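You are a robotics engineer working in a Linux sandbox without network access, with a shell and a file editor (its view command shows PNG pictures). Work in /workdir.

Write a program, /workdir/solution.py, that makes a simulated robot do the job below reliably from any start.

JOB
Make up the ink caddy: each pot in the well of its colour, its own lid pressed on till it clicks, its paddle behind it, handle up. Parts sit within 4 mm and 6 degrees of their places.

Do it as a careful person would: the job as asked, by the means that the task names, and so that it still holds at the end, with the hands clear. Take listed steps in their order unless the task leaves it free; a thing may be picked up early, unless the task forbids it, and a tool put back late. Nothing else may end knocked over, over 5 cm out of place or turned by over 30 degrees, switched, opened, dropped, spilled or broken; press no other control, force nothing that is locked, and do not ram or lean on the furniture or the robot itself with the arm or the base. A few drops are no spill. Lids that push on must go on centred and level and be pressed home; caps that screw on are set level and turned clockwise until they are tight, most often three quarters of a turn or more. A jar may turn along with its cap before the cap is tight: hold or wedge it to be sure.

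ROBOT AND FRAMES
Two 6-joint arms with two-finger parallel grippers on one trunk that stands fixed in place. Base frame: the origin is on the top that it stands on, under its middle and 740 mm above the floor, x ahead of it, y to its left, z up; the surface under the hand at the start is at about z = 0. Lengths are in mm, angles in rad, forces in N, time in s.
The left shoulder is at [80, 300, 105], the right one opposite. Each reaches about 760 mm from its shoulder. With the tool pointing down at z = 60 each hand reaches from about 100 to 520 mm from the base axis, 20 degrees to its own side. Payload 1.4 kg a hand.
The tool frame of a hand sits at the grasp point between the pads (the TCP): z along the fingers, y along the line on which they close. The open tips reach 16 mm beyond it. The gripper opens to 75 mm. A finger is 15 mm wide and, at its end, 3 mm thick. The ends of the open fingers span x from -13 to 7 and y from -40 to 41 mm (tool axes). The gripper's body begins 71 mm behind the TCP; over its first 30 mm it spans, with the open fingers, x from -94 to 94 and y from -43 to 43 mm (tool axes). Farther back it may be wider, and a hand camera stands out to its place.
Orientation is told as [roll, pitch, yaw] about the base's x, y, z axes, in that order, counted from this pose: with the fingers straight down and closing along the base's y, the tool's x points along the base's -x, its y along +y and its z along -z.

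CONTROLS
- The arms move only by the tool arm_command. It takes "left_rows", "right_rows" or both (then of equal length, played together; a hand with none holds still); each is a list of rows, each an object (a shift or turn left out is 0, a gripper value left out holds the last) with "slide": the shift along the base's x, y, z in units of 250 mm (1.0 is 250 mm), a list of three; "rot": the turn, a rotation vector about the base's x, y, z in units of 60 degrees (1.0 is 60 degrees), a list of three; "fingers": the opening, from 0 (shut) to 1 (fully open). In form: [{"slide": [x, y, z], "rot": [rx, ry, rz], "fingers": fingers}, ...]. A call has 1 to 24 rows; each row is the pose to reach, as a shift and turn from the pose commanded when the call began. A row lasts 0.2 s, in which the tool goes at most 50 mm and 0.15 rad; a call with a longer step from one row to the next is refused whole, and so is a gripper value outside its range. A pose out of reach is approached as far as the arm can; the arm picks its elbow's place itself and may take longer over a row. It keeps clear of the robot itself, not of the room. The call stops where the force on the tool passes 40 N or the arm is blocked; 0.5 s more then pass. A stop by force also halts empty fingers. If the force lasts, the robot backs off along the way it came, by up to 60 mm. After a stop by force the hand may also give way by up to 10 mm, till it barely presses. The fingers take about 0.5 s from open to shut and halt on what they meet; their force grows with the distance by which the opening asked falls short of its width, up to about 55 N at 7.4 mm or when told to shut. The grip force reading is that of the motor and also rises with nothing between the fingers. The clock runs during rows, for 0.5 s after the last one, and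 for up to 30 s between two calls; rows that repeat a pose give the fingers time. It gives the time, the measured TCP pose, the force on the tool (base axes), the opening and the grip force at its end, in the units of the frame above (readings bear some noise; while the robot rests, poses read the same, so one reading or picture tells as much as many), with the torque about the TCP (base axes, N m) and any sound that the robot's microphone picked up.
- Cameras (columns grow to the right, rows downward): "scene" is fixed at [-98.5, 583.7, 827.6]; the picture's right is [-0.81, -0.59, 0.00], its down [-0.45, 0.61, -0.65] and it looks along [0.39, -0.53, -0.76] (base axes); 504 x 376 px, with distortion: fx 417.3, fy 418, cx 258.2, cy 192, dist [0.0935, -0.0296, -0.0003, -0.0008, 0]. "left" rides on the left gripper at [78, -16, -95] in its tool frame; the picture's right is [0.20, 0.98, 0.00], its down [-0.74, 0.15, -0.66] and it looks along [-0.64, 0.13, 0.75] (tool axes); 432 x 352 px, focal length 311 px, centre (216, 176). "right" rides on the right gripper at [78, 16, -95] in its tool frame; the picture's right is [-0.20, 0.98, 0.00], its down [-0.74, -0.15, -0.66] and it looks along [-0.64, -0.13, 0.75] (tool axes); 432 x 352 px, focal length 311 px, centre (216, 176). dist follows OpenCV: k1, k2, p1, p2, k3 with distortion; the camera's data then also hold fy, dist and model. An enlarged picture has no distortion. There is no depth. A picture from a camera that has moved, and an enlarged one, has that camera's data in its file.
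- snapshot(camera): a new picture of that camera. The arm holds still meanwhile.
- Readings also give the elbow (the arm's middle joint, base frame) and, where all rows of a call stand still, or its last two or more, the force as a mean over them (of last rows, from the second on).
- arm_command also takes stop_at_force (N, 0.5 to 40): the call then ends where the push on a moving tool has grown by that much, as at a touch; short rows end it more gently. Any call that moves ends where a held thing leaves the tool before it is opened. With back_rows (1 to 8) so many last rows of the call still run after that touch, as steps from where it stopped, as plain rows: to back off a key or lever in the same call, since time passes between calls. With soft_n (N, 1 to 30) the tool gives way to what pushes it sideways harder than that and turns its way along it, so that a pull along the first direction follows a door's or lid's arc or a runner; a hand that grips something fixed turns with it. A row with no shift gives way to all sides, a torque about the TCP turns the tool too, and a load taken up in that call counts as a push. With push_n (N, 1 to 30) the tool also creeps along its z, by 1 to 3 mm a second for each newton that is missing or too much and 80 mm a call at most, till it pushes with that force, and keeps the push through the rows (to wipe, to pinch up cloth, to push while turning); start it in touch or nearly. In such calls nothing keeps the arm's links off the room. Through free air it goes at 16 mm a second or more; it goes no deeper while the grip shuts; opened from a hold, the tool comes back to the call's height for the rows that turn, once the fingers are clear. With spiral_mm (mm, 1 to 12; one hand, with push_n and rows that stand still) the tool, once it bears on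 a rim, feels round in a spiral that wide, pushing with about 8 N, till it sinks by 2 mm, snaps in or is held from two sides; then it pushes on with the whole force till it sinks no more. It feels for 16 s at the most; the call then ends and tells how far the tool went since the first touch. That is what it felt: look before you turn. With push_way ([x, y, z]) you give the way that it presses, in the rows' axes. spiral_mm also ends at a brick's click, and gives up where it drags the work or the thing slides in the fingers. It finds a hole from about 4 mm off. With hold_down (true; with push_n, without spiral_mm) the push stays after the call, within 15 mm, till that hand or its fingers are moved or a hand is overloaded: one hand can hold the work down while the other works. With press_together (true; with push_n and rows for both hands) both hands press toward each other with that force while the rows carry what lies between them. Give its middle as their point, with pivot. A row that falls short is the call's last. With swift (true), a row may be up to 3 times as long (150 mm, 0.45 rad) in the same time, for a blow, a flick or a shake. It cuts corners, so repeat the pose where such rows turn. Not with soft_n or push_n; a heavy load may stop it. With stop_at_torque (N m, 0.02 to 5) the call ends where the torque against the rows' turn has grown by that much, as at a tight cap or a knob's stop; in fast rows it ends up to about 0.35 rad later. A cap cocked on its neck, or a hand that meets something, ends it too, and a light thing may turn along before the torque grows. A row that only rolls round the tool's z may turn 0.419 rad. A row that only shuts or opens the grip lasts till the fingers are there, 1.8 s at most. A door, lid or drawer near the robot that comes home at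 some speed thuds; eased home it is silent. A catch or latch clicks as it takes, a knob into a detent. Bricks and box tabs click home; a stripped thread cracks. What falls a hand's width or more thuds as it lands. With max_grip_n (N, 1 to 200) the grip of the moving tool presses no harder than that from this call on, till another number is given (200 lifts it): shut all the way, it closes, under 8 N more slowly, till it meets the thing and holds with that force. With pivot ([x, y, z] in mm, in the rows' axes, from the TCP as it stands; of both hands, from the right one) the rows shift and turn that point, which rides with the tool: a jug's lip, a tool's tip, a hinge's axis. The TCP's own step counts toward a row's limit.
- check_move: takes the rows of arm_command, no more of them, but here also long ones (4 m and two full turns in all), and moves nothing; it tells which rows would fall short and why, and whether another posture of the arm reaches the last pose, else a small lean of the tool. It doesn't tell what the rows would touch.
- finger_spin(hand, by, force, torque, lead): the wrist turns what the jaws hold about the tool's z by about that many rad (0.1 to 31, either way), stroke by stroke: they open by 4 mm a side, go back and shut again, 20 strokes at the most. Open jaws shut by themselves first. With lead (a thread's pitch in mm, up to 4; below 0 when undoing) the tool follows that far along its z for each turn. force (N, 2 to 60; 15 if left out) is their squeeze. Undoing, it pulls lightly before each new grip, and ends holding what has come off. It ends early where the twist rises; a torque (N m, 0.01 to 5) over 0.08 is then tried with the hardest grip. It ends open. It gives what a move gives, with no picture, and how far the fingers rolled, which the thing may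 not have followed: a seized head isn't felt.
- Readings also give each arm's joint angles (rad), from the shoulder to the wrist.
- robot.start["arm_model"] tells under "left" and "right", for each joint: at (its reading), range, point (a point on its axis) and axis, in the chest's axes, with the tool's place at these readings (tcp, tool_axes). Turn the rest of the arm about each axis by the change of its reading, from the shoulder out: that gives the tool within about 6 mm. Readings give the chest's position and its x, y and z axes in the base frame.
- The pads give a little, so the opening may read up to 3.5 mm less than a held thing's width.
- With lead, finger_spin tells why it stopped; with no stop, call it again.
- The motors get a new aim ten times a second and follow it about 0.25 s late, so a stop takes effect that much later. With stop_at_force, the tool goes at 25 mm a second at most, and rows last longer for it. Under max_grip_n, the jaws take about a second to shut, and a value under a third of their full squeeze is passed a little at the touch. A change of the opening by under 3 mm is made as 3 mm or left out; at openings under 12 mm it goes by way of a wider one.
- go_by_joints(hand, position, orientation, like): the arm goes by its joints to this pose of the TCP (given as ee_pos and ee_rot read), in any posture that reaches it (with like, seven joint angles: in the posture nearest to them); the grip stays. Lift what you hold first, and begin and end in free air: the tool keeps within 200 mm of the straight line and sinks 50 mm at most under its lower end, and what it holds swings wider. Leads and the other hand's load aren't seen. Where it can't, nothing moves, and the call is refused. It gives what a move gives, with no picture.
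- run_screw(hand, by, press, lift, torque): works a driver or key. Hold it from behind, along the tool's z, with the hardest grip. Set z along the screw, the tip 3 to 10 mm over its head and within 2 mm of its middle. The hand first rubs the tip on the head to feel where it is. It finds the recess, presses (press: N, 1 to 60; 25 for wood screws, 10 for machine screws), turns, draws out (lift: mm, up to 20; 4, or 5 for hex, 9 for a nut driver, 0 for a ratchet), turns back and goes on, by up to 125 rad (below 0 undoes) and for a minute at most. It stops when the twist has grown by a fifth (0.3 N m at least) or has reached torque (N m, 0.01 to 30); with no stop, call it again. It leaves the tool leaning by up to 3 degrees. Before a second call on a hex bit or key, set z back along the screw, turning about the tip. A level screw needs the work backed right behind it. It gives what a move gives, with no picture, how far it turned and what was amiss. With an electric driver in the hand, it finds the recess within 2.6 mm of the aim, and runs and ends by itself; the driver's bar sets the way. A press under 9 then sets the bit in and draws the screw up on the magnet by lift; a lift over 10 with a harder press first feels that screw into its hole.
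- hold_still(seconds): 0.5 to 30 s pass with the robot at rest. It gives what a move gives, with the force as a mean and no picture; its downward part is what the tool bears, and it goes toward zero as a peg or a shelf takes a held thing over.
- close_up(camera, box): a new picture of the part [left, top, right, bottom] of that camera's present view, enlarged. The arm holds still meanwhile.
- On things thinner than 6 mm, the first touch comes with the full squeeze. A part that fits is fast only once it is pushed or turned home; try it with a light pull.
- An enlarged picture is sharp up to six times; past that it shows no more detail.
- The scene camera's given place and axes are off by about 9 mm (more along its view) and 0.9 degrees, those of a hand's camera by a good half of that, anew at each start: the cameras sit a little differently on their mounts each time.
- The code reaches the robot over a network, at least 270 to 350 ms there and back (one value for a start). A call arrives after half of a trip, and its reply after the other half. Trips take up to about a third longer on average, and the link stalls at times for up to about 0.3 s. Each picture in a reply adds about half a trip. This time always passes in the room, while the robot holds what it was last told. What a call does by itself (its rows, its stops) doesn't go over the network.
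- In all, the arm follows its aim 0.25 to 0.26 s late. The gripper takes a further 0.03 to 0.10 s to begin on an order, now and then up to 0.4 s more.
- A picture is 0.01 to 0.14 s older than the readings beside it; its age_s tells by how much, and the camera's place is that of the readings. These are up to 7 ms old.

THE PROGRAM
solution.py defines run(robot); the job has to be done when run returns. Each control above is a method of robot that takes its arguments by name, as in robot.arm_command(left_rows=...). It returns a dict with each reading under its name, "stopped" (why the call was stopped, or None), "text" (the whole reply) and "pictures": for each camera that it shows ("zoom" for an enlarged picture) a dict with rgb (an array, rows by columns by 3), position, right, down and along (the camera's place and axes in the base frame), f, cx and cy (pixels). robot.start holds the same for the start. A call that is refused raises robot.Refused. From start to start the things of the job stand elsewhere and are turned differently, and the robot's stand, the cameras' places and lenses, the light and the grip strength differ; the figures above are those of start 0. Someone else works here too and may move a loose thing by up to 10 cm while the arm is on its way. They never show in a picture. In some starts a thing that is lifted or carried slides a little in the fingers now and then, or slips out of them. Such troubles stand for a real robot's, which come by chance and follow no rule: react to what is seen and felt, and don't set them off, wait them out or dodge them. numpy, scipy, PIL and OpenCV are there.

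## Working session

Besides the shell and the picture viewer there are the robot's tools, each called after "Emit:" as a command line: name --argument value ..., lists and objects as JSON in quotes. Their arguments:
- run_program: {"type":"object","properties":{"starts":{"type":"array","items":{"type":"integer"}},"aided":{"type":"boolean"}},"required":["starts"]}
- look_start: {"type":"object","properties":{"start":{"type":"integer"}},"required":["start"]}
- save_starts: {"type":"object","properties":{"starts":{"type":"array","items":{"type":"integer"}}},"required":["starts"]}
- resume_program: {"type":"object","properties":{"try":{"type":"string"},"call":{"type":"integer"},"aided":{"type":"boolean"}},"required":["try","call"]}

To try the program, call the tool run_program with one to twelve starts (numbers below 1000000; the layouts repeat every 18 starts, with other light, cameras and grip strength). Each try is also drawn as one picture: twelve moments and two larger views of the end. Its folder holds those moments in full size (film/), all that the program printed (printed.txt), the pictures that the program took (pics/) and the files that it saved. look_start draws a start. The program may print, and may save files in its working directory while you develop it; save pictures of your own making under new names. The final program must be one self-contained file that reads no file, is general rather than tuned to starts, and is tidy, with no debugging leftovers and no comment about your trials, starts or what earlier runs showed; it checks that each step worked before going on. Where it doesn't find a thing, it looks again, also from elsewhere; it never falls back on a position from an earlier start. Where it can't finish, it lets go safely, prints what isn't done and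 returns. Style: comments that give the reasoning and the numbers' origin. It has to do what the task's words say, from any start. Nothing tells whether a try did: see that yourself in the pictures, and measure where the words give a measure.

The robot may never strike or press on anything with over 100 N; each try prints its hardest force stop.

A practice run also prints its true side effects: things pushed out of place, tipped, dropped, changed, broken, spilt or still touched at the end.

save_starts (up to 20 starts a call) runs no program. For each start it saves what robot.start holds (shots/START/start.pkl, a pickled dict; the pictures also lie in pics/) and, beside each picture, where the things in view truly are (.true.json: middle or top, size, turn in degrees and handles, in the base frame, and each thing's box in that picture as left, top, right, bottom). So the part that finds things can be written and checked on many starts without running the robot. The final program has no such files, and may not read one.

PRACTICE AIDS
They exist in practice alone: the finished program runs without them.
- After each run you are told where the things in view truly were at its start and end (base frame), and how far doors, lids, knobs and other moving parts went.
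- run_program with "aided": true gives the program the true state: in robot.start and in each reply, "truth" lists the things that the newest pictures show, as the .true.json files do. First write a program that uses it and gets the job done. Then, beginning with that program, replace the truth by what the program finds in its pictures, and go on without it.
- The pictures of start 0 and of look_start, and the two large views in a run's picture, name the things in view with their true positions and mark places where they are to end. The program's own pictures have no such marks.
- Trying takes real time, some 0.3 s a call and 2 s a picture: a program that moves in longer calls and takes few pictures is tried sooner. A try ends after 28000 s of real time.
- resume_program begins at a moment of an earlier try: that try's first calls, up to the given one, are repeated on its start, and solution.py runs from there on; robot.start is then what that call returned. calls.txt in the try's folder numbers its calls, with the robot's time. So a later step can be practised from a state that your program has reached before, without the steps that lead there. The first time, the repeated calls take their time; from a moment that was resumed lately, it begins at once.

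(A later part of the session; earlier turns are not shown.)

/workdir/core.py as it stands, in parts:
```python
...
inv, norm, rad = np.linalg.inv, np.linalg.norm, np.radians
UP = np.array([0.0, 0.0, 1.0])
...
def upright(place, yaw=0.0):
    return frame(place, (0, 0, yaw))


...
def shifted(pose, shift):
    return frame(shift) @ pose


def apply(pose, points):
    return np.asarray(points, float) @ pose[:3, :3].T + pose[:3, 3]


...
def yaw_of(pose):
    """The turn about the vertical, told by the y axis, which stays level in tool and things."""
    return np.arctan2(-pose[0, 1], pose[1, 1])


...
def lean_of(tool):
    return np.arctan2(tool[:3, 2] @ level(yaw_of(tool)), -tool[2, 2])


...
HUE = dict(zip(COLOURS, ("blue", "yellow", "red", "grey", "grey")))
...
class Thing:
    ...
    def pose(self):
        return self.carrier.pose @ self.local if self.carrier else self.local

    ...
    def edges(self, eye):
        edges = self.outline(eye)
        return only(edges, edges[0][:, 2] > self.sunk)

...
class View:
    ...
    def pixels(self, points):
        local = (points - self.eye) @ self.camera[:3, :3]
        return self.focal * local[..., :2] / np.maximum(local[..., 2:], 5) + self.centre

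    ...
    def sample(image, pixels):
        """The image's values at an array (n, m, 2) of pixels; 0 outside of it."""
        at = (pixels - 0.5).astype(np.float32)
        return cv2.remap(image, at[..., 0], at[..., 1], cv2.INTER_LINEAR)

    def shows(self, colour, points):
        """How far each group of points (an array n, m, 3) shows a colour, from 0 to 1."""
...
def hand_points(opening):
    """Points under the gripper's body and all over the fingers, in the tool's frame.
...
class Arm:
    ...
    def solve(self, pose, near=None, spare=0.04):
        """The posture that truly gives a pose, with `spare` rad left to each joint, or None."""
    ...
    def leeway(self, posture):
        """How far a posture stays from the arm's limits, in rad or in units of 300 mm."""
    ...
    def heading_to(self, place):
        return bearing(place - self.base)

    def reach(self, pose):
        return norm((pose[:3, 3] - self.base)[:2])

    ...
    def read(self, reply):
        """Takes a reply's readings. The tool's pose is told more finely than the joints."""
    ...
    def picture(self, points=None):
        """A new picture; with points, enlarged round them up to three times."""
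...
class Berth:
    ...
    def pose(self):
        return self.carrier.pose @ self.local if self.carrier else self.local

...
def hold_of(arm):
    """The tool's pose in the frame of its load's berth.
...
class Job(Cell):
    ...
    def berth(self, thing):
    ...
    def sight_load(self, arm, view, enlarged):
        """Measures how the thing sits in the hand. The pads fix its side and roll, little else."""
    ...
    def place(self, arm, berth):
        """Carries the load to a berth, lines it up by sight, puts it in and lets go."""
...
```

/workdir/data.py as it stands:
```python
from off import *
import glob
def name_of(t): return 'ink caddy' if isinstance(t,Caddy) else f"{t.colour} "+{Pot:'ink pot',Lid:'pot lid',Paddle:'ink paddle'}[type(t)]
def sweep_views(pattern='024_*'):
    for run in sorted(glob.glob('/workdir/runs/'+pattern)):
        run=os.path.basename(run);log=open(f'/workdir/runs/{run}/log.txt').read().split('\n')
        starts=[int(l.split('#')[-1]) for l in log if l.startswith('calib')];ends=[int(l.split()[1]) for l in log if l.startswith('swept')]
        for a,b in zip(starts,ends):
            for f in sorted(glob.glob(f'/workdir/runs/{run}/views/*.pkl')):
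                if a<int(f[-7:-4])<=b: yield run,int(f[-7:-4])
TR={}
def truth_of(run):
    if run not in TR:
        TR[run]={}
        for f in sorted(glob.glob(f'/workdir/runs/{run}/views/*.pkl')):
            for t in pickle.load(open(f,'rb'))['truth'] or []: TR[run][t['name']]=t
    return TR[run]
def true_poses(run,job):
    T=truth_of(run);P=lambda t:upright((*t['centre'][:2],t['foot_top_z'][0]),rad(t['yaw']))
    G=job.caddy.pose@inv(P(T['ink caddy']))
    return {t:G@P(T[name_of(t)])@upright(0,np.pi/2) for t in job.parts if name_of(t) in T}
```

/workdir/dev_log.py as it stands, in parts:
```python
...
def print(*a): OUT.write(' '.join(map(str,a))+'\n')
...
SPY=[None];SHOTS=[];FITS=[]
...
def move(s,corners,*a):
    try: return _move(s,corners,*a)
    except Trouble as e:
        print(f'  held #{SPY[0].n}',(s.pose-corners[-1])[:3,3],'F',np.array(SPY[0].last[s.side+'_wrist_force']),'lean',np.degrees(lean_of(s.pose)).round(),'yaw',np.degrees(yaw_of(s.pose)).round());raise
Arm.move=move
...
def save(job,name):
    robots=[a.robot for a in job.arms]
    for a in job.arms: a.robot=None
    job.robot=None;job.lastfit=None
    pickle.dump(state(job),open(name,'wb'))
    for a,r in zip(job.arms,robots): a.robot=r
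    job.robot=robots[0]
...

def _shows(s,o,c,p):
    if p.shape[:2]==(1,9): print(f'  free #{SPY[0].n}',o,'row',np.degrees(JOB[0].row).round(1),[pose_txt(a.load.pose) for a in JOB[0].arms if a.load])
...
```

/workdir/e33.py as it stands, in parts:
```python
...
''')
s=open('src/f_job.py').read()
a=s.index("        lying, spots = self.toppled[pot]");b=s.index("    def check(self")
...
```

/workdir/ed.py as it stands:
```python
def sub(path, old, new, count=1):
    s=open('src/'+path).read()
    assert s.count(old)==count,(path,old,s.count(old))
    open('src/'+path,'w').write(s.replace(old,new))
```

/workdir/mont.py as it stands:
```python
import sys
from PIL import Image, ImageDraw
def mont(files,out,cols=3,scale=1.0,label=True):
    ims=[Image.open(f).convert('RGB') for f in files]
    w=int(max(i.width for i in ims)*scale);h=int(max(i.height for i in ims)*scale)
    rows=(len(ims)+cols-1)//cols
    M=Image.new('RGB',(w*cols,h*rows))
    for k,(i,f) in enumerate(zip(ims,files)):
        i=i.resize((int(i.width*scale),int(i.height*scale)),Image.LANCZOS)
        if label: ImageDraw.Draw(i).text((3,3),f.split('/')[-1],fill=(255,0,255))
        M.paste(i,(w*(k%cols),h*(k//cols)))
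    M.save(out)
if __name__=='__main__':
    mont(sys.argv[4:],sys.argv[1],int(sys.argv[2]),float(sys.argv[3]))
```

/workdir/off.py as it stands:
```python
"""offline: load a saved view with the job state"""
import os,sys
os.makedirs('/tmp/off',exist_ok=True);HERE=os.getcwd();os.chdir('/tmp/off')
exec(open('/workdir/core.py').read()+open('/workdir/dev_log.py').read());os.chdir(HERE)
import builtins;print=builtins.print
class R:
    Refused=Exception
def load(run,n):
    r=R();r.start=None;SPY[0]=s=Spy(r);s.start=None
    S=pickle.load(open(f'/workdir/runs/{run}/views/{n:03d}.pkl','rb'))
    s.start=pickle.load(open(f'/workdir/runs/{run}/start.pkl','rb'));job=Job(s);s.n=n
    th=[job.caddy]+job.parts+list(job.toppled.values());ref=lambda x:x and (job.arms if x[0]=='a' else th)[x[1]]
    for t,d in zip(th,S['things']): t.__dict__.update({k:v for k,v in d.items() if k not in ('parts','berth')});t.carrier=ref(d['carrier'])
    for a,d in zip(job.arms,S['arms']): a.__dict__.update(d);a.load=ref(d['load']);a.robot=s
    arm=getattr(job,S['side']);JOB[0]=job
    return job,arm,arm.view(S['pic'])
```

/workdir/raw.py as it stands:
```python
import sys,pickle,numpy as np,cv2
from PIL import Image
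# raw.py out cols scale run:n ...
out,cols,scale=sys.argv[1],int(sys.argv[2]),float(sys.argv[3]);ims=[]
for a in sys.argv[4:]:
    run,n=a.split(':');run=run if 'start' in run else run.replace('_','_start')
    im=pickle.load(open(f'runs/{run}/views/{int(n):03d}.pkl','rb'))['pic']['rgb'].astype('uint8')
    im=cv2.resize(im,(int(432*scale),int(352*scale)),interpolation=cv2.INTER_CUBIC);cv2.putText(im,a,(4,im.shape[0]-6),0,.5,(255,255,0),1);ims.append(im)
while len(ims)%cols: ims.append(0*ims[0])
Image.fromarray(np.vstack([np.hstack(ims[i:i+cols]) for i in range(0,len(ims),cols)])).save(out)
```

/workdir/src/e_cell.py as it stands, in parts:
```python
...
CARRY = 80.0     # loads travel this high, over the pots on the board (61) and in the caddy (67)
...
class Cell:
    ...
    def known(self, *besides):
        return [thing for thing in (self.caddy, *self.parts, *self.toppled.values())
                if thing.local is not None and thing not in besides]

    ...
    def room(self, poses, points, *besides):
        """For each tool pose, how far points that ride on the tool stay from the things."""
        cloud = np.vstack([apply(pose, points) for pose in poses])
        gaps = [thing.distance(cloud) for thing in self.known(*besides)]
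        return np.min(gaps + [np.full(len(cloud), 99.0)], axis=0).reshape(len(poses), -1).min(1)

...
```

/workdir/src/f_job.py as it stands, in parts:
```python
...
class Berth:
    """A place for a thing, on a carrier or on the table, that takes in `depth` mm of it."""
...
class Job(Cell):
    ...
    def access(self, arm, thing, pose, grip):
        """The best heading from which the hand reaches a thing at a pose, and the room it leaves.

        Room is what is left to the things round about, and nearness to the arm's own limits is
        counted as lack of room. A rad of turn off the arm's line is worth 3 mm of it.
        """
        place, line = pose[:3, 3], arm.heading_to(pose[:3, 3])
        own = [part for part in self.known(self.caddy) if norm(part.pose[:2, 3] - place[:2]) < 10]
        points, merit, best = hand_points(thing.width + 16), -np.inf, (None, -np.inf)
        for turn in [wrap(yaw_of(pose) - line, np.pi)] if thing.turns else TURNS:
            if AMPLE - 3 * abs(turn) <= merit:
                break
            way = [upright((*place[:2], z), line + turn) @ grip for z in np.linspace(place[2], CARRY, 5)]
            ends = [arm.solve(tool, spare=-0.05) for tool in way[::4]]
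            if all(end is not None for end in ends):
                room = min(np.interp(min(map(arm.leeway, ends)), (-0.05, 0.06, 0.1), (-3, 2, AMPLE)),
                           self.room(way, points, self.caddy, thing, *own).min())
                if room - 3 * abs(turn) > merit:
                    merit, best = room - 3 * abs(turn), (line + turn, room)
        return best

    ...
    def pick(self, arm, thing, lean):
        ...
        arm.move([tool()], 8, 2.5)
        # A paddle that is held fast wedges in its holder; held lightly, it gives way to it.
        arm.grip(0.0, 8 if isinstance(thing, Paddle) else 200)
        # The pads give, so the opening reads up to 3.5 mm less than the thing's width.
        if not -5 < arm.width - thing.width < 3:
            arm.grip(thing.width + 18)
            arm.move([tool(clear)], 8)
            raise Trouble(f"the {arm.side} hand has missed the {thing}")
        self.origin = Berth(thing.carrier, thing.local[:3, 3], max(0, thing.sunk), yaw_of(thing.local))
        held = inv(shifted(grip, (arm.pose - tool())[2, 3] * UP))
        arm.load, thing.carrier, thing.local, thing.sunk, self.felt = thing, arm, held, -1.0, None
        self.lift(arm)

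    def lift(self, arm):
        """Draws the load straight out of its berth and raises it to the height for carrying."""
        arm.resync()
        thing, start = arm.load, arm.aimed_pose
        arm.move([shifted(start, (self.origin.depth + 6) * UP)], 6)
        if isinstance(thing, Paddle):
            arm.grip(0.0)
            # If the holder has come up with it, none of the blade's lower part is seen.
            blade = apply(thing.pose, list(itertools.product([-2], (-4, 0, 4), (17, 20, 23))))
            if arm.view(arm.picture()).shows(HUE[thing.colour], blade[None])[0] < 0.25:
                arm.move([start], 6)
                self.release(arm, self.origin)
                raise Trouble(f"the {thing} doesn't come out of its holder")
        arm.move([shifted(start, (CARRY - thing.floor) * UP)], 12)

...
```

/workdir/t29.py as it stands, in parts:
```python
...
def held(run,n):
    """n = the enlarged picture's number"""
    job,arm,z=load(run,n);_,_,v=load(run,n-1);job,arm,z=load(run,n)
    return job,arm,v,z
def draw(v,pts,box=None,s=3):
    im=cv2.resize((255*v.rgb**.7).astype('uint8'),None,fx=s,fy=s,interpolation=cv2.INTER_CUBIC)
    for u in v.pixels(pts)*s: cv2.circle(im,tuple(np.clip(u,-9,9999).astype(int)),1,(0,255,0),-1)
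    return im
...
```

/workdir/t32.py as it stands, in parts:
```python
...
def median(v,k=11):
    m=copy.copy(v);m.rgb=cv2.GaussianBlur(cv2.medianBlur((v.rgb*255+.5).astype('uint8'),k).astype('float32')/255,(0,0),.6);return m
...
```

```bash
cd /workdir && grep -n "== black paddle #728" -A22 runs/033_start62/log.txt | cut -c1-140; python3 raw.py pics/m.png 3 1.2 033_55:261 033_55:273 033_55:279; python3 mont.py pics/m2.png 3 0.6 runs/033_start55/ov/254.jpg runs/033_start55/ov/273.jpg runs/033_start55/ov/279.jpg
```

```text
419:== black paddle #728 right 26 direct [ 403.1 -116.9   14.2]
420-  grip #734 0.0 -> 13.7 5.6 at [ 392.7 -305.6   75.6]
421-  grip #736 0.0 -> 12.9 55.8 at [ 392.5 -305.5  115.5]
422-  free #737 [0.1] row -1.1 ['[ 398.9 -305.7   42. ] tilt [-0.  -0.5] yaw -1.6']
423-  grip #740 23.6 -> 24.1 0.2 at [ 392.7 -305.8   84.8]
424-the black paddle doesn't come out of its holder
425-hunt # 743 missing [] ['black paddle [ 402.4 -310.8    1. ] 2']
426-== black paddle #743 right 18 direct [ 403.1 -116.9   14.2]
427-  grip #750 0.0 -> 19.6 7.0 at [ 396.1 -306.3   73.2]
428-  grip #751 31.6 -> 31.4 0.0 at [ 396.1 -306.3   73.2]
429-the right hand has missed the black paddle
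430-hunt # 754 missing [] ['black paddle [ 402.3 -309.1    1.3] 2']
431-  caddy True [159 0.77 r1.00 v0.24] [342.6   7.1   0.7] tilt [-0.3  0.1] yaw -84.9
432-  locate #756 blue lid True [43 0.80 r0.75 v1.00] [-0.1 -0.5  0.8]
433-  locate #756 yellow lid True [45 0.83 r0.67 v1.00] [-0.2 -0.1  1.6]
434-  locate #756 red lid True [26 0.96 r0.47 v0.50] [ 1.2  0.1 -0.2]
435-  locate #756 white lid False [17 0.47 r0.27 v0.67] [0. 0. 0.]
436-  locate #756 black lid False [7 0.70 r0.18 v0.19] [0. 0. 0.]
437-  locate #756 blue paddle True [51 0.88 r1.00 v1.00] [ 2.  -0.4 -1.2]
438-  locate #756 yellow paddle True [19 0.54 r0.26 v0.60] [-1.5 -0.6 -0.8]
439-  locate #756 red paddle True [24 0.92 r0.18 v0.42] [-0.7  0.8 -0.5]
440-  locate #756 white paddle False [19 0.37 r0.19 v0.81] [0. 0. 0.]
441-  locate #756 black paddle False [0 0.00 r0.06 v0.00] 
```

View /workdir/pics/m2.png

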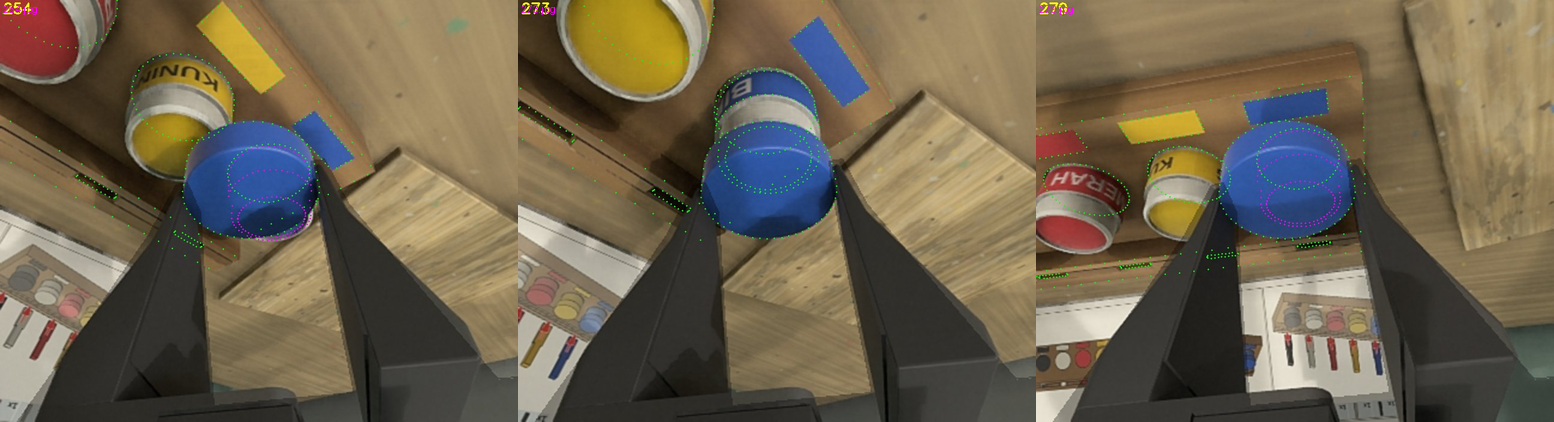

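```bash
cd /workdir && cat > t46.py <<'E'
from off import *
np.set_printoptions(precision=3)
for n in (261,273,279):
    job,arm,view=load('033_start55',n);t=arm.load;b=job.berth(t);grip=hold_of(arm);place=b.pose[:3,3];line=arm.heading_to(place)
    print(n,'lean',np.degrees(lean_of(grip)).round(1),'reach',arm.reach(b.pose).round(),'line',np.degrees(line).round(),np.degrees(arm.posture).round(), np.degrees(arm.offsets).round(1))
    own=[p for p in job.known(job.caddy) if norm(p.pose[:2,3]-place[:2])<10]
    for turn in rad([0,-20,-40,-60,20,40]):
        way=[upright((*place[:2],z),line+turn)@grip for z in np.linspace(place[2],CARRY,5)]
        ends=[arm.solve(x,spare=-.5) for x in way[::4]+[shifted(way[-1],8*UP)]]
        print('  ',np.degrees(turn).round(),[None if e is None else round(float(arm.leeway(e)),3) for e in ends],job.room(way,hand_points(66),job.caddy,t,*own).min().round(1), None if ends[1] is None else np.degrees(ends[1]).round())
E
python3 t46.py
```

```text
261 lean 10.0 reach 460.0 line 62.0 [62. 48. 41. 76. 88.  0.] [ 0.  -0.3 -0.2  4.4  2.1 -0.3]
   0.0 [0.238, 0.063, -0.014] 29.9 [62. 49. 38. 78. 88.  0.]
   -20.0 [0.245, 0.073, -0.003] 17.7 [61. 49. 39. 78. 91. 19.]
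   -40.0 [0.253, 0.083, 0.009] 8.4 [61. 48. 39. 80. 94. 39.]
   -60.0 [0.239, 0.093, None] 6.1 [60. 48. 40. 82. 96. 58.]
   20.0 [0.233, 0.057, -0.022] 41.5 [ 62.  49.  38.  79.  84. -19.]
   40.0 [0.231, 0.053, None] 38.9 [ 63.  49.  37.  81.  81. -38.]
273 lean 9.8 reach 461.0 line 62.0 [62. 50. 38. 78. 87.  0.] [ 0.  -0.3 -0.2  4.4  2.1 -0.3]
   0.0 [0.207, 0.029, -0.057] 30.0 [62. 50. 36. 79. 87.  0.]
   -20.0 [0.219, 0.045, -0.037] 17.8 [61. 50. 37. 79. 91. 19.]
   -40.0 [0.232, 0.063, -0.015] 8.7 [60. 49. 38. 80. 94. 39.]
   -60.0 [0.231, 0.079, None] 6.9 [60. 48. 39. 82. 96. 58.]
   20.0 [0.199, 0.017, None] 41.5 [ 62.  50.  35.  80.  84. -19.]
   40.0 [0.194, 0.01, None] 39.5 [ 63.  51.  35.  82.  81. -38.]
279 lean 9.8 reach 462.0 line 62.0 [66. 41. 51. 79. 98. 63.] [ 0.  -0.3 -0.2  4.4  2.1 -0.3]
   0.0 [0.2, 0.024, -0.063] 29.9 [62. 50. 36. 79. 87.  0.]
   -20.0 [0.213, 0.042, -0.04] 17.7 [61. 50. 37. 79. 91. 19.]
   -40.0 [0.228, 0.062, -0.016] 8.7 [60. 49. 38. 80. 93. 39.]
   -60.0 [0.229, 0.08, None] 7.0 [60. 48. 39. 82. 96. 58.]
   20.0 [0.19, 0.009, None] 41.5 [ 62.  51.  35.  81.  84. -19.]
   40.0 [0.184, 0.0, None] 39.4 [ 63.  51.  34.  83.  81. -38.]
```

```bash
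cd /workdir && python3 - <<'E'
from ed import sub
sub('f_job.py','''            # If the holder has come up with it, none of the blade's lower part is seen.
            blade = apply(thing.pose, list(itertools.product([-2], (-4, 0, 4), (17, 20, 23))))
            if arm.view(arm.picture()).shows(HUE[thing.colour], blade[None])[0] < 0.25:
''','''            # If the holder has come up with it, wood hides the blade's lower part. Wood differs from
            # each paint by a factor of 1.8 or more in some channel; shade along a blade by 1.2.
            view = arm.view(arm.picture())
            spots = [apply(thing.pose, list(itertools.product([-2], (-4, 0, 4), (z - 3, z, z + 3)))) for z in (20, 40)]
            lower, upper = np.median(view.sample(view.rgb, view.pixels(np.array(spots))), axis=1) + 0.03
            if np.abs(np.log(lower / upper)).max() > np.log(1.55):
''')
sub('f_job.py','''        self.origin = Berth(thing.carrier, thing.local[:3, 3], max(0, thing.sunk), yaw_of(thing.local))
''','''        height = thing.floor - (thing.carrier.floor if thing.carrier else 0)
        self.origin = Berth(thing.carrier, (*thing.local[:2, 3], height), max(0, thing.sunk), yaw_of(thing.local))
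''')
sub('f_job.py','''            way = [upright((*place[:2], z), line + turn) @ grip for z in np.linspace(place[2], CARRY, 5)]
''','''            way = [upright((*place[:2], z), line + turn) @ grip for z in heights]
''')
sub('f_job.py','''        points, merit, best = hand_points(thing.width + 16), -np.inf, (None, -np.inf)
''','''        points, merit, best = hand_points(thing.width + 16), -np.inf, (None, -np.inf)
        heights = np.linspace(place[2], max(CARRY, place[2] + 35), 5)   # a lid is lined up from that high
''')
s=open('dev_log.py').read()
s=s.replace("np.array(SPY[0].last[s.side+'_wrist_force']),'lean'","np.array(SPY[0].last.get(s.side+'_wrist_force',0)),'lean'")
s=s[:s.index("def _shows")]
open('dev_log.py','w').write(s)
E
python3 summ.py '033_start5[678]' '033_start6[3678]' '033_start70' | awk '/^##/ || NF>11 || $5!~/^s[23]$/' | cut -c1-200
```

```text
## 033_start56
black pot #62 l10* s2 82 True [ 0.5 -0. 1. ]  
blue lid #224 r14 s4 257 True [-0.8 -0.4 0.7]  
blue paddle #385 r22* s4 421 True [1.2 0.8 0.2]  
red paddle #481 r14 s13 542 False [-0.3 0.8 30. ]  566 True [-0.4 -1.2 -0.5]  red paddle has met rim of its place
white paddle #571 r10 s4 600 True [ 0.4 -0.2 -2. ]  
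black paddle #605 r10 s3 633 True [ 2.1 0.2 -1.3]  caddy is made up; END 645
## 033_start57
black pot #95 r10 s4 119 True [ 0.2 -0.1 -0.9]  
white pot #124 l14 s0  white pot isn't seen where it was
red pot #160 l10 s0  red pot isn't seen where it was
red pot #166 l14 s4 191 True [0.5 1. 0. ]  
yellow pot #196 l10 s4 224 True [ 1. 0.6 -0.8]  
yellow lid #317 r14 s0  right hand was held up on its way to 
yellow lid #333 r18 s5 368 True [-0.5 -0.4 -0.7]  
white lid #408 r10 s3 433 True [ 0.4 -0. 1. ]  
blue paddle #469 r22* s4 504 True [ 1.4 1.1 -0.4]  
blue paddle #509 l22 s10 571 True [ 2.6 -1.3 -1.5]  
yellow paddle #576 r22* s4 615 True [-0.5 -0.6 2.2]  
black paddle #710 r10 s3 738 True [ 1.5 0.6 -0.1]  caddy is made up; END 750
## 033_start58
yellow pot #132 r10 s0  yellow pot has slipped out of right hand;   #143 stopped stopped in row 7 (right hand): the held thing left the tool; the commanded ;   #143 text ['stopped in row 7 (right hand
black paddle #459 r10* s4 495 True [ 1. 1.2 -1. ]  
white paddle #536 r26 s4 576 True [-1. -0.9 0.8]  
red paddle #581 r10 s12 661 True [ 2. 1.5 -3.3]  
blue paddle #698 r10 s4 733 True [ 1.2 -0.4 -0.5]  caddy is made up; END 745
## 033_start63
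red lid #322 r10 s4 356 True [-0.4 0.6 -0.1]  
black lid #388 r10 s4 414 True [-0.2 0.3 -0.2]  
red paddle #518 r14 s6 545 False [ 0.1 0.5 29.3]  558 True [-0.8 0.1 1. ]  red paddle has met rim of its place
black paddle #594 r10 s2 618 True [ 1.1 0.3 -2.3]  caddy is made up; END 630
## 033_start66
black pot #64 l10* s0  black pot isn't seen where it was
black pot #79 l22* s0  black pot has slipped out of left hand;   #89 stopped stopped in row 7 (left hand): the held thing left the tool; the commanded po;   #89 text ['stopped in row 7 (left hand): th
red lid #340 r10 s5 371 True [-0.2 -0.2 0.4]  
black lid #404 r10 s5 433 True [0. 0.5 0.2]  
black paddle #596 r10 s2 617 True [ 1.3 1.2 -1.6]  caddy is made up; END 629
## 033_start67
white pot #114 l14 s3 140 True [ 0.5 -0. -0. ]  
red pot #145 l10 s4 178 True [-0.1 0.5 0.1]  
blue pot #213 l10 s4 241 True [-0.6 1. -0.2]  
blue lid #272 l10 s4 303 True [0.1 0.6 0.2]  
blue paddle #459 r26* s9 524 True [ 2. 0.7 -1. ]  
yellow paddle #559 r26* s5 607 True [ 2.2 0.5 -0. ]  
yellow paddle #612 l22 s4 652 True [-0.4 -0.5 -0.1]  
red paddle #657 r26 s3 689 True [ 1.6 -0.9 -1. ]  
white paddle #694 r14 s4 728 True [ 0.2 0.3 -0. ]  
black paddle #733 r10 s6 783 True [1.3 0.1 2.1]  caddy is made up; END 795
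## 033_start68
yellow lid #265 r10* s2 286 True [ 0.7 -0.1 2. ]  
yellow lid #291 l10 s5 316 True [-1. 0.8 1.1]  
white lid #374 r10 s4 404 True [ 0. 0.1 -0.4]  
red paddle #553 r26* s5 587 True [ 1.4 -0.1 -0.7]  
black paddle #656 r14 s6 682 False [-0.7 -0.7 28.5]  698 True [0.4 0.4 1.1]  black paddle has met rim of its place; caddy is made up; END 712
## 033_start70
yellow paddle #495 l26 s3 519 True [ 0.4 -0.7 -1. ]  
red paddle #524 r22 s6 555 False [-0.2 -1.1 30.3]  573 True [-0.5 -0.4 0.1]  red paddle has met rim of its place
black paddle #612 r10 s3 636 True [ 1.6 0.3 -0.8]  caddy is made up; END 648
```

```bash
cd /workdir && grep "== yellow lid #317" -A12 runs/033_start57/log.txt | cut -c1-170; echo;  grep "== red paddle #581" -A62 runs/033_start58/log.txt | grep -v caddy | cut -c1-130
```

```text
== yellow lid #317 right 14 direct [356.6  78.1  53.7]
  locate #321 black paddle False [11 0.25 r0.29 v0.69] 
  settle #327 [0.4 0.4 0. ]
  held #330 [ 6.3 -0.8  5.2] F [-7.5  1.5 13. ] lean 16.0 yaw 13.0
the right hand was held up on its way to [ 317. -229.   28.]
hunt # 333 missing [] ['yellow lid [ 322.  -227.1    8.4] 9']
== yellow lid #333 right 18 direct [356.6  78.1  53.7]
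  settle #338 [-0.8  1.1 -2.1]
  grip #340 0.0 -> 48.7 57.2 at [ 319.1 -231.2   28.4]
  load #344 [32 0.84 r0.56 v0.70] in hand [ 3.1  0.3 20.2] [329.5  45.8  82. ] tilt [-0.1 -0.2] yaw 50.7
  caddy True [200 0.67 r1.00 v0.27] [369.3  12.6  -0.5] tilt [-0.2 -0.1] yaw -92.5
  miss [-27.8 -31.5  27.5] [0 0.00 r0.12 v0.00]
  settle #348 [-0.3 -0.3  0.1]

== red paddle #581 right 10 direct [336.    4.2  14.3]
  settle #586 [-0.6  0.1  2. ]
  grip #588 0.0 -> 13.8 10.4 at [ 405.  -331.2   81. ]
  grip #590 0.0 -> 13.0 53.3 at [ 407.3 -331.1  119.5]
  free #591 [1.] row -5.2 ['[ 408.2 -330.8   48.6] tilt [ 0.3 -0. ] yaw -4.1']
  load #595 [77 0.71 r0.32 v0.71] in hand [ 5.3 -0.7 75.1] [300.6   8.   80. ] tilt [-0.3 -2.3] yaw -6.2
  miss [-33.5   3.2  65.9] 
  settle #601 [ 0.2 -0.   3.6]
  load #603 [78 0.68 r0.43 v0.76] in hand [13.2 -0.2 78.3] [327.1   5.9  59.2] tilt [ 0.9 10.2] yaw -5.1
  miss [-7.7  1.7 44.8] 
  settle #604 [ 0.   0.1 -0.6]
  load #606 [79 0.69 r0.45 v0.75] in hand [10.6 -0.3 77.1] [337.    4.   61.8] tilt [-0.3 -2.9] yaw -5.3
  miss [ 1.6  0.6 47.8] 
  settle #611 [ 2.8 -1.2  1.8]
  load #613 [72 0.63 r0.45 v0.75] in hand [12.  -0.2 77. ] [336.9   2.5  61.4] tilt [ 0.  -1.3] yaw -5.3
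  miss [ 2.1 -1.  47.4] 
  settle #618 [1.1 0.4 0.4]
  load #620 [78 0.68 r0.44 v0.75] in hand [10.2 -0.2 76.8] [337.6   3.6  61.1] tilt [-0.  -3.4] yaw -5.4
  miss [ 2.4  0.3 47.1] 
  load #624 [90 0.83 r0.24 v0.71] in hand [ 5.3 -0.3 75.1] [295.4   6.5  82.8] tilt [-0.1 -8.7] yaw -6.0
  miss [-38.9   1.6  67.9] 
  settle #629 [-0.2  0.6 -0.4]
  load #631 [77 0.68 r0.41 v0.75] in hand [11.3 -0.3 78.3] [328.7   5.9  56.2] tilt [-0.1  7.2] yaw -5.2
  miss [-6.   1.7 41.9] 
  settle #634 [0.3 0.2 1.3]
  load #636 [69 0.59 r0.47 v0.76] in hand [21.7  0.4 75.5] [324.4   6.   61.4] tilt [ 0.9 14.2] yaw -5.4
  miss [-10.7   2.1  47.4] 
  settle #641 [-1.2 -1.6 -0.3]
  load #643 [66 0.58 r0.38 v0.75] in hand [10.7 -0.  76.7] [344.2   1.1  63.8] tilt [ -0.5 -12.6] yaw -5.5
  miss [ 8.9 -1.7 49.8] 
  settle #648 [-1.2 -1.5 -1.3]
  load #650 [71 0.62 r0.35 v0.75] in hand [10.4 -0.1 77.2] [334.5   1.2  58.3] tilt [-0.2 -1.7] yaw -5.2
  miss [-0.5 -2.1 44.2] 
  load #654 [85 0.79 r0.32 v0.71] in hand [ 5.4 -0.3 74.9] [293.4   7.7  85.2] tilt [-0.3 -9.1] yaw -6.0
  miss [-41.2   3.   70.3] 
  settle #656 [ 0.3 -0.  -0.8]
  load #658 [81 0.72 r0.35 v0.74] in hand [ 5.1 -0.4 76. ] [335.3   4.5  59.1] tilt [-0.  -1.6] yaw -5.3
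  miss [ 0.3  0.5 45.1] 
  insert #661 True [ 2.   1.5 -3.3] aim [-1.7 -0.8 -8. ] F [1.8 1.9 7.3]
  grip #663 23.6 -> 23.9 0.0 at [329.6   5.8  94.8]
  locate #666 red paddle True [22 0.38 r0.77 v1.00] [ 1.3  1.7 -1.1]
hunt # 666 missing [] ['red paddle [335.6   7.4  13.8] 14']
== yellow paddle #666 right 10 direct [328.5 -58.   14.6]
  grip #672 0.0 -> 13.8 7.7 at [ 410.7 -239.3   80.9]
  grip #674 0.0 -> 13.0 52.3 at [ 412.8 -239.2  122.8]
  free #675 [1.] row -5.2 ['[ 414.1 -238.5   51.8] tilt [ 0.6 -0.3] yaw -4.9']
  load #679 [101 0.94 r0.30 v0.71] in hand [ 6.3 -0.3 73.1] [291.6 -54.5  81.6] tilt [-0.5 -3.2] yaw -5.9
  miss [-36.2   4.7  67.5] 
  settle #685 [0.6 0.6 0.9]
```

```bash
cd /workdir && grep "== blue paddle #509" -A48 runs/033_start57/log.txt | grep -v caddy | cut -c1-130; echo; grep "== red paddle #481" -A60 runs/033_start56/log.txt | grep -v caddy | cut -c1-130
```

```text
== blue paddle #509 left 22 direct [424.8 137.3  15.2]
  locate #512 blue paddle True [53 0.91 r1.00 v1.00] [  -7.  -127.3   -0.1]
  locate #514 blue paddle True [52 0.90 r1.00 v1.00] [  -6.2 -126.7   -0.9]
  settle #515 [ 0.9 -0.1 -1.2]
  grip #517 0.0 -> 13.8 8.3 at [413.5  12.8  86. ]
  grip #519 0.0 -> 13.1 57.5 at [414.9  12.9 130.6]
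  free #520 [1.] row -7.2 ['[419.3  12.4  57.8] tilt [-0.2  0.1] yaw -2.9']
  load #524 [107 0.91 r0.62 v0.77] in hand [21.5 -0.  69.6] [380.4 142.6  82.1] tilt [-0.1 -1.5] yaw -2.3
  miss [-41.7   2.4  69.8] 
  settle #529 [-0.3 -0.2  0.5]
  load #531 [112 0.96 r0.62 v0.77] in hand [21.4  0.2 69.5] [421.9 140.2  58.9] tilt [ 0.3 -1.9] yaw -2.8
  miss [ 2.   0.7 44.1] 
  settle #535 [-0.4 -0.3 -0.4]
  load #537 [110 0.94 r0.62 v0.77] in hand [21.4  0.3 69.5] [419.4 139.3  60.4] tilt [ 0.  -1.8] yaw -3.0
  miss [-1.3 -0.3 46.9] 
  settle #538 [0.6 0.  0.5]
  load #540 [108 0.92 r0.61 v0.77] in hand [21.4  0.3 69.5] [421.2 139.7  60. ] tilt [ 0.1 -1.9] yaw -2.8
  miss [ 1.4  0.5 45.5] 
  settle #542 [-0.2 -0.3 -1.1]
  load #544 [103 0.87 r0.62 v0.78] in hand [21.5  0.3 69.2] [419.4 138.9  59.7] tilt [ 0.2 -1.9] yaw -2.8
  miss [-0.6 -2.3 45.1] 
  load #548 [99 0.84 r0.60 v0.78] in hand [21.5  0.4 69.5] [375.6 142.6  82.7] tilt [-0.2 -1.7] yaw -2.9
  miss [-46.3   4.   70.8] 
  settle #553 [-0.4 -0.1  0.2]
  load #555 [111 0.95 r0.62 v0.77] in hand [21.4  0.4 69.5] [421.6 138.5  58.2] tilt [ 0.2 -1.8] yaw -3.3
  miss [ 1.1 -2.4 44.1] 
  settle #559 [0.3 0.1 0.6]
  load #561 [109 0.93 r0.62 v0.77] in hand [21.4  0.4 69.5] [420.7 141.   60.7] tilt [-0.1 -1.6] yaw -3.2
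  miss [ 1.4  1.2 45.4] 
  settle #563 [ 0.1  0.1 -0.1]
  load #565 [108 0.92 r0.62 v0.77] in hand [21.3  0.4 69.5] [419.4 139.9  61.2] tilt [ 0.1 -1.5] yaw -3.3
  miss [-0.6  0.5 46.7] 
  settle #567 [ 0.3  0.3 -1. ]
  load #569 [105 0.90 r0.62 v0.77] in hand [21.4  0.4 69.3] [420.2 139.7  59.6] tilt [ 0.2 -1.7] yaw -3.3
  miss [ 0.3  0.3 44.9] 
  insert #571 True [ 2.6 -1.3 -1.5] aim [-2.3  0.9 -0.6] F [ 0.4 -1.9  1.9]
  grip #573 23.6 -> 24.0 0.1 at [417.8 138.   85.1]

== red paddle #481 right 14 direct [350.4 -56.1  14.5]
  grip #487 0.0 -> 13.7 7.9 at [ 345.8 -364.6   80.2]
  grip #489 0.0 -> 12.9 49.6 at [ 345.9 -364.7  120.2]
  free #490 [1.] row -0.3 ['[ 348.4 -364.6   48.7] tilt [ 0.1 -0.3] yaw -0.8']
  load #494 [84 0.73 r0.53 v0.76] in hand [10.5 -0.9 80.6] [315.2 -53.3  74.2] tilt [-0.  -1.3] yaw -9.5
  miss [-35.2   3.   60.2] 
  settle #500 [0.3 0.4 0.6]
  load #502 [89 0.82 r0.49 v0.71] in hand [ 7.4 -1.1 77.1] [352.9 -56.4  64.6] tilt [-0.3 -3.6] yaw -9.5
  miss [ 3.3 -0.7 50.2] 
  settle #507 [1.1 0.4 0.1]
  load #509 [85 0.73 r0.51 v0.76] in hand [13.9 -0.5 82.6] [345.8 -53.8  53.8] tilt [1.  8.9] yaw -10.0
  miss [-4.1  2.  39.6] 
  settle #511 [ 0.3 -0.1 -1.5]
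  load #513 [92 0.84 r0.56 v0.72] in hand [ 8.6 -0.8 77.4] [353.4 -56.7  65.4] tilt [-0.8 -7.6] yaw -9.8
  miss [ 3.5 -0.4 51.2] 
  settle #518 [ 0.5 -0.6 -0.5]
  load #520 [83 0.77 r0.44 v0.71] in hand [ 7.4 -1.  77.2] [351.4 -57.2  60.2] tilt [-0.2 -3.5] yaw -9.8
  miss [ 1.6 -1.5 45.8] 
  load #524 [87 0.81 r0.46 v0.71] in hand [ 7.5 -1.  77.1] [306.9 -46.8  81.8] tilt [ 0.3 -2.7] yaw -10.0
  miss [-42.2   8.2  67.8] 
  settle #528 [-0.1  0.6  0.1]
  load #530 [91 0.84 r0.56 v0.71] in hand [ 7.4 -1.  77.3] [349.1 -54.5  59.9] tilt [-0.2 -2.3] yaw -9.3
  miss [-0.7  1.1 45.5] 
  settle #535 [-0.   0.8 -0.7]
  load #537 [89 0.82 r0.46 v0.71] in hand [ 7.4 -1.1 77.4] [349.7 -54.9  59.6] tilt [-0.  -2.1] yaw -9.6
  miss [-0.1  1.  45.4] 
  settle #539 [-0.4 -0.   1.3]
  load #541 [86 0.80 r0.51 v0.71] in hand [ 7.6 -1.  77.4] [349.2 -55.7  61.4] tilt [-0.  -1.8] yaw -9.4
  miss [-0.3 -0.1 46.9] 
the red paddle has met the rim of its place
  insert #542 False [-0.3  0.8 30. ] aim [  1.8   0.7 -19.6] F [1.8 3.4 9.9]
  load #546 [79 0.73 r0.46 v0.71] in hand [ 9.8 -0.4 71.2] [302.9 -46.1  86.3] tilt [ 0.2 -2.2] yaw -9.7
  miss [-46.7   9.4  72.3] 
  settle #552 [-0.8  0.2 -0.4]
  load #554 [94 0.90 r0.44 v0.68] in hand [ 9.8 -0.4 71.2] [348.8 -55.2  59.5] tilt [0.6 0.8] yaw -9.4
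  miss [-0.7  0.6 45. ] 
  settle #559 [-0.4  0.5  0.3]
  load #561 [88 0.85 r0.56 v0.68] in hand [ 9.9 -0.4 71.2] [349.1 -55.3  60.8] tilt [0.3 1.1] yaw -9.6
  miss [-0.8  0.6 46.2] 
  settle #562 [0.4 0.1 1.3]
  load #564 [77 0.74 r0.52 v0.68] in hand [ 9.9 -0.3 71.2] [350.2 -55.8  62. ] tilt [0.  0.6] yaw -9.2
  miss [ 0.5 -0.2 47.4] 
  insert #566 True [-0.4 -1.2 -0.5] aim [ 0.2  1.  -3.9] F [4.7 3.2 7.8]
  grip #568 23.6 -> 23.9 0.1 at [345.1 -55.1  87.6]
  locate #571 red paddle True [21 0.36 r1.00 v1.00] [-4.1 -2.4  0.2]
hunt # 571 missing [] ['red paddle [345.4 -56.9  14.5] 14']
== white paddle #571 right 10 direct [ 338.9 -117.6   14.3]
```

```bash
cd /workdir && ls runs/033_start58/ov | sed -n '/59[0-9]\|6[0-5]/p' | tr '\n' ' '; ls runs/033_start56/ov | sed -n '/49[0-9]\|5[0-1]/p' | tr '\n' ' '; cat t39.py; sed -n 1,40p t29.py; sed -n 1,30p t27.py
```

```text
062.jpg 160.jpg 265.jpg 363.jpg 461.jpg 463.jpg 562.jpg 595.jpg 603.jpg 606.jpg 613.jpg 620.jpg 624.jpg 631.jpg 636.jpg 643.jpg 650.jpg 654.jpg 658.jpg 050.jpg 251.jpg 494.jpg 502.jpg 509.jpg 513.jpg from t31 import *
import off
off.CAPS=float(sys.argv[1])
def est(job,arm,v,z):
    return job.sight_load(arm,v,[z])
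evaluate(est,True)
from t27 import *
def held(run,n):
    """n = the enlarged picture's number"""
    job,arm,z=load(run,n);_,_,v=load(run,n-1);job,arm,z=load(run,n)
    return job,arm,v,z
def draw(v,pts,box=None,s=3):
    im=cv2.resize((255*v.rgb**.7).astype('uint8'),None,fx=s,fy=s,interpolation=cv2.INTER_CUBIC)
    for u in v.pixels(pts)*s: cv2.circle(im,tuple(np.clip(u,-9,9999).astype(int)),1,(0,255,0),-1)
    return im
if __name__=='__main__':
    ims=[]
    for a in sys.argv[1:]:
        run,n=a.split(':');run=run.replace('_','_start');job,arm,v,z=held(run,int(n));th=arm.load
        f=job.sight_load(arm,v,[z]);print(a,ftxt(f),th.local[:3,3],np.degrees(lean_of(inv(th.local))).round(1))
        pts=apply(th.pose,th.edges(apply(inv(th.pose),v.eye))[0]);im=draw(v,pts);c=int(v.pixels(pts)[:,0].mean()*3)
        ims.append(im[100:900,c-130:c+130])
    Image.fromarray(np.hstack(ims)).save('pics/m.png')
def inserts(pat):
    for run in sorted(glob.glob('runs/'+pat)):
        run=run[5:];ld=None
        for l in open(f'runs/{run}/log.txt'):
            if l.startswith('=='): cur=l.split()
            if l.startswith('  load'): ld=int(l.split()[1][1:])
            if l.startswith('  insert') and cur[2]=='paddle':
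                m=re.match(r'  insert #\d+ (\w+) \[(.*?)\] aim \[(.*?)\]',l);yield run,cur,ld,m[1]=='True',np.array(m[2].split(),float),np.array(m[3].split(),float)
from t23 import *
import json
def truth(n):
    out={}
    for f in glob.glob(f'/workdir/shots/{n%18}/pics/*.true.json'):
        for t in json.load(open(f))['things']: out[t['name']]=t
    return out
def views(run): return sorted(int(os.path.basename(f)[:-4]) for f in glob.glob(f'runs/{run}/views/*.pkl'))
def state_of(run,n): return pickle.load(open(f'runs/{run}/views/{n:03d}.pkl','rb'))
if __name__=='__main__':
  for run in sys.argv[1:]:
    T=truth(int(run.split('start')[1]));last=None
    for n in views(run):
        S=state_of(run,n);row=[]
        for c,t in zip(COLOURS,S['things'][11:]):
            if t['local'] is None or t['carrier']: row.append('      -      ');continue
            e=apply(t['local'],29*UP)[:2]-T[c+' ink paddle']['centre'][:2]
            row.append(f'{e[0]:6.1f} {e[1]:5.1f} ')
        if row!=last and any('.' in r for r in row): print(n,'|'.join(row))
        last=row
```

```bash
cd /workdir && cat t31.py t23.py | head -70; cat > t47.py <<'E'
from t29 import *
ims=[]
for a in sys.argv[1:]:
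    run,n=a.split(':');run=run.replace('_','_start');job,arm,v,z=held(run,int(n));th=arm.load
    job.sight_load(arm,v,[z])
    pts=apply(th.pose,th.edges(apply(inv(th.pose),v.eye))[0]);c=int(v.pixels(pts)[:,0].mean()*3)
    ims.append(draw(v,pts)[100:900,c-130:c+130])
Image.fromarray(np.hstack(ims)).save('pics/m.png')
E
python3 t47.py 033_58:595 033_58:603 033_58:636 033_58:658 033_56:494 033_56:509 >/dev/null
```

```text
from t29 import *
import off
off.print=lambda *a:None
def grasps(pats=('028_*','029_*')):
  for pat in pats:
    for run in sorted(glob.glob('runs/'+pat)):
        run=run[5:];g=None;cur=None
        for l in open(f'runs/{run}/log.txt'):
            if l.startswith('=='):
                if g and g['ns']: yield g
                g=None;cur=l.split()
            m=re.match(r'  grip #(\d+) 0.0 .* at \[(.*)\]',l)
            if m and cur[2]=='paddle' and not g:
                n=max(k for k in views(run) if k<int(m[1]));S=state_of(run,n);t=S['things'][11+COLOURS.index(cur[1])]
                g=dict(run=run,c=cur[1],lean=float(cur[5]),z=float(m[2].split()[2])-t['floor'],ns=[],done=False)
            if g and l.startswith('  load') and not g['done']: g['ns'].append(int(l.split()[1][1:]))
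            if g and l.startswith('  insert'): g['done']=True
        if g and g['ns']: yield g
BAD={('028_start7','white'),('029_start4','blue')}
G=[g for g in grasps() if (g['run'],g['c']) not in BAD and not(g['c']=='red' and g['ns'][0] in(595,591))]
def evaluate(est,verbose=False):
    E=[];D=[];out=[]
    for g in G:
        L=None;es=[]
        for n in g['ns']:
            job,arm,v,z=held(g['run'],n);th=arm.load;hand=tool_pose((0,0,g['z']),0,rad(g['lean']))
            if L is None:
                nom=grip_on(th,rad(g['lean']));nom[2,3]=g['z'];L=inv(nom)
            th.local=L;f=est(job,arm,v,z);L=th.local;es.append((hand@L)[2,3])
        E.append(es[-1]);D+=list(np.diff(es));out.append(f"{g['run'][2:].replace('_start','.')}{g['c'][:3]} "+' '.join(f'{e:.1f}' for e in es))
    if verbose: print(' | '.join(out))
    E=np.array(E);print(len(E),'mean',E.mean().round(2),'sd',E.std().round(2),'>3:',(abs(E-np.median(E))>3).sum(),'step rms',np.sqrt(np.mean(np.square(D))).round(2))
    return E
if __name__=='__main__': evaluate(lambda job,arm,v,z:job.sight_load(arm,v,[z]),True)
from data import *
import re
def T(run,n):
    S=pickle.load(open(f'runs/{run}/views/{n:03d}.pkl','rb'));return {t['name']:t for t in S['truth'] or []}
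def picks(run,kind):
    L=open(f'runs/{run}/log.txt').read().split('\n');ns=sorted(int(os.path.basename(f)[:-4]) for f in glob.glob(f'runs/{run}/views/*.pkl'))
    for i,l in enumerate(L):
        if l.startswith('=='): cur=l.split()
        m=re.match(r'  grip #(\d+) 0.0',l)
        if m and cur[2]==kind:
            n=int(m[1]);yield cur,max(k for k in ns if k<n),min(k for k in ns if k>n),L[i+1:i+12]
if __name__=='__main__':
  for run in sorted(glob.glob('runs/'+sys.argv[1])):
    run=run[5:]
    for cur,a,b,L in picks(run,'paddle'):
        name=cur[1]+' ink paddle';t0=T(run,a).get(name);t1=T(run,b+1).get(name) or T(run,b).get(name)
        job,arm,v=load(run,a);th=job.paddles[COLOURS.index(cur[1])]
        if th.floor>10: continue
        job.locate(th,v);nom=inv(grip_on(th,rad(float(cur[5]))))[:3,3]
        ld=[l for l in L if l.startswith('  load')]
        m=re.search(r'\[(.*?)\] in hand \[(.*?)\]',ld[-1]) if ld else None
        print(run[9:],cur[1],cur[5],a,'tilt0',t0 and t0['tilt'],'est',pose_txt(th.pose).split('tilt')[1],ftxt(job.lastfit),'| tilt1',t1 and t1['tilt'],m and m[1][:8],m and np.array(m[2].split(),float)-nom)
```

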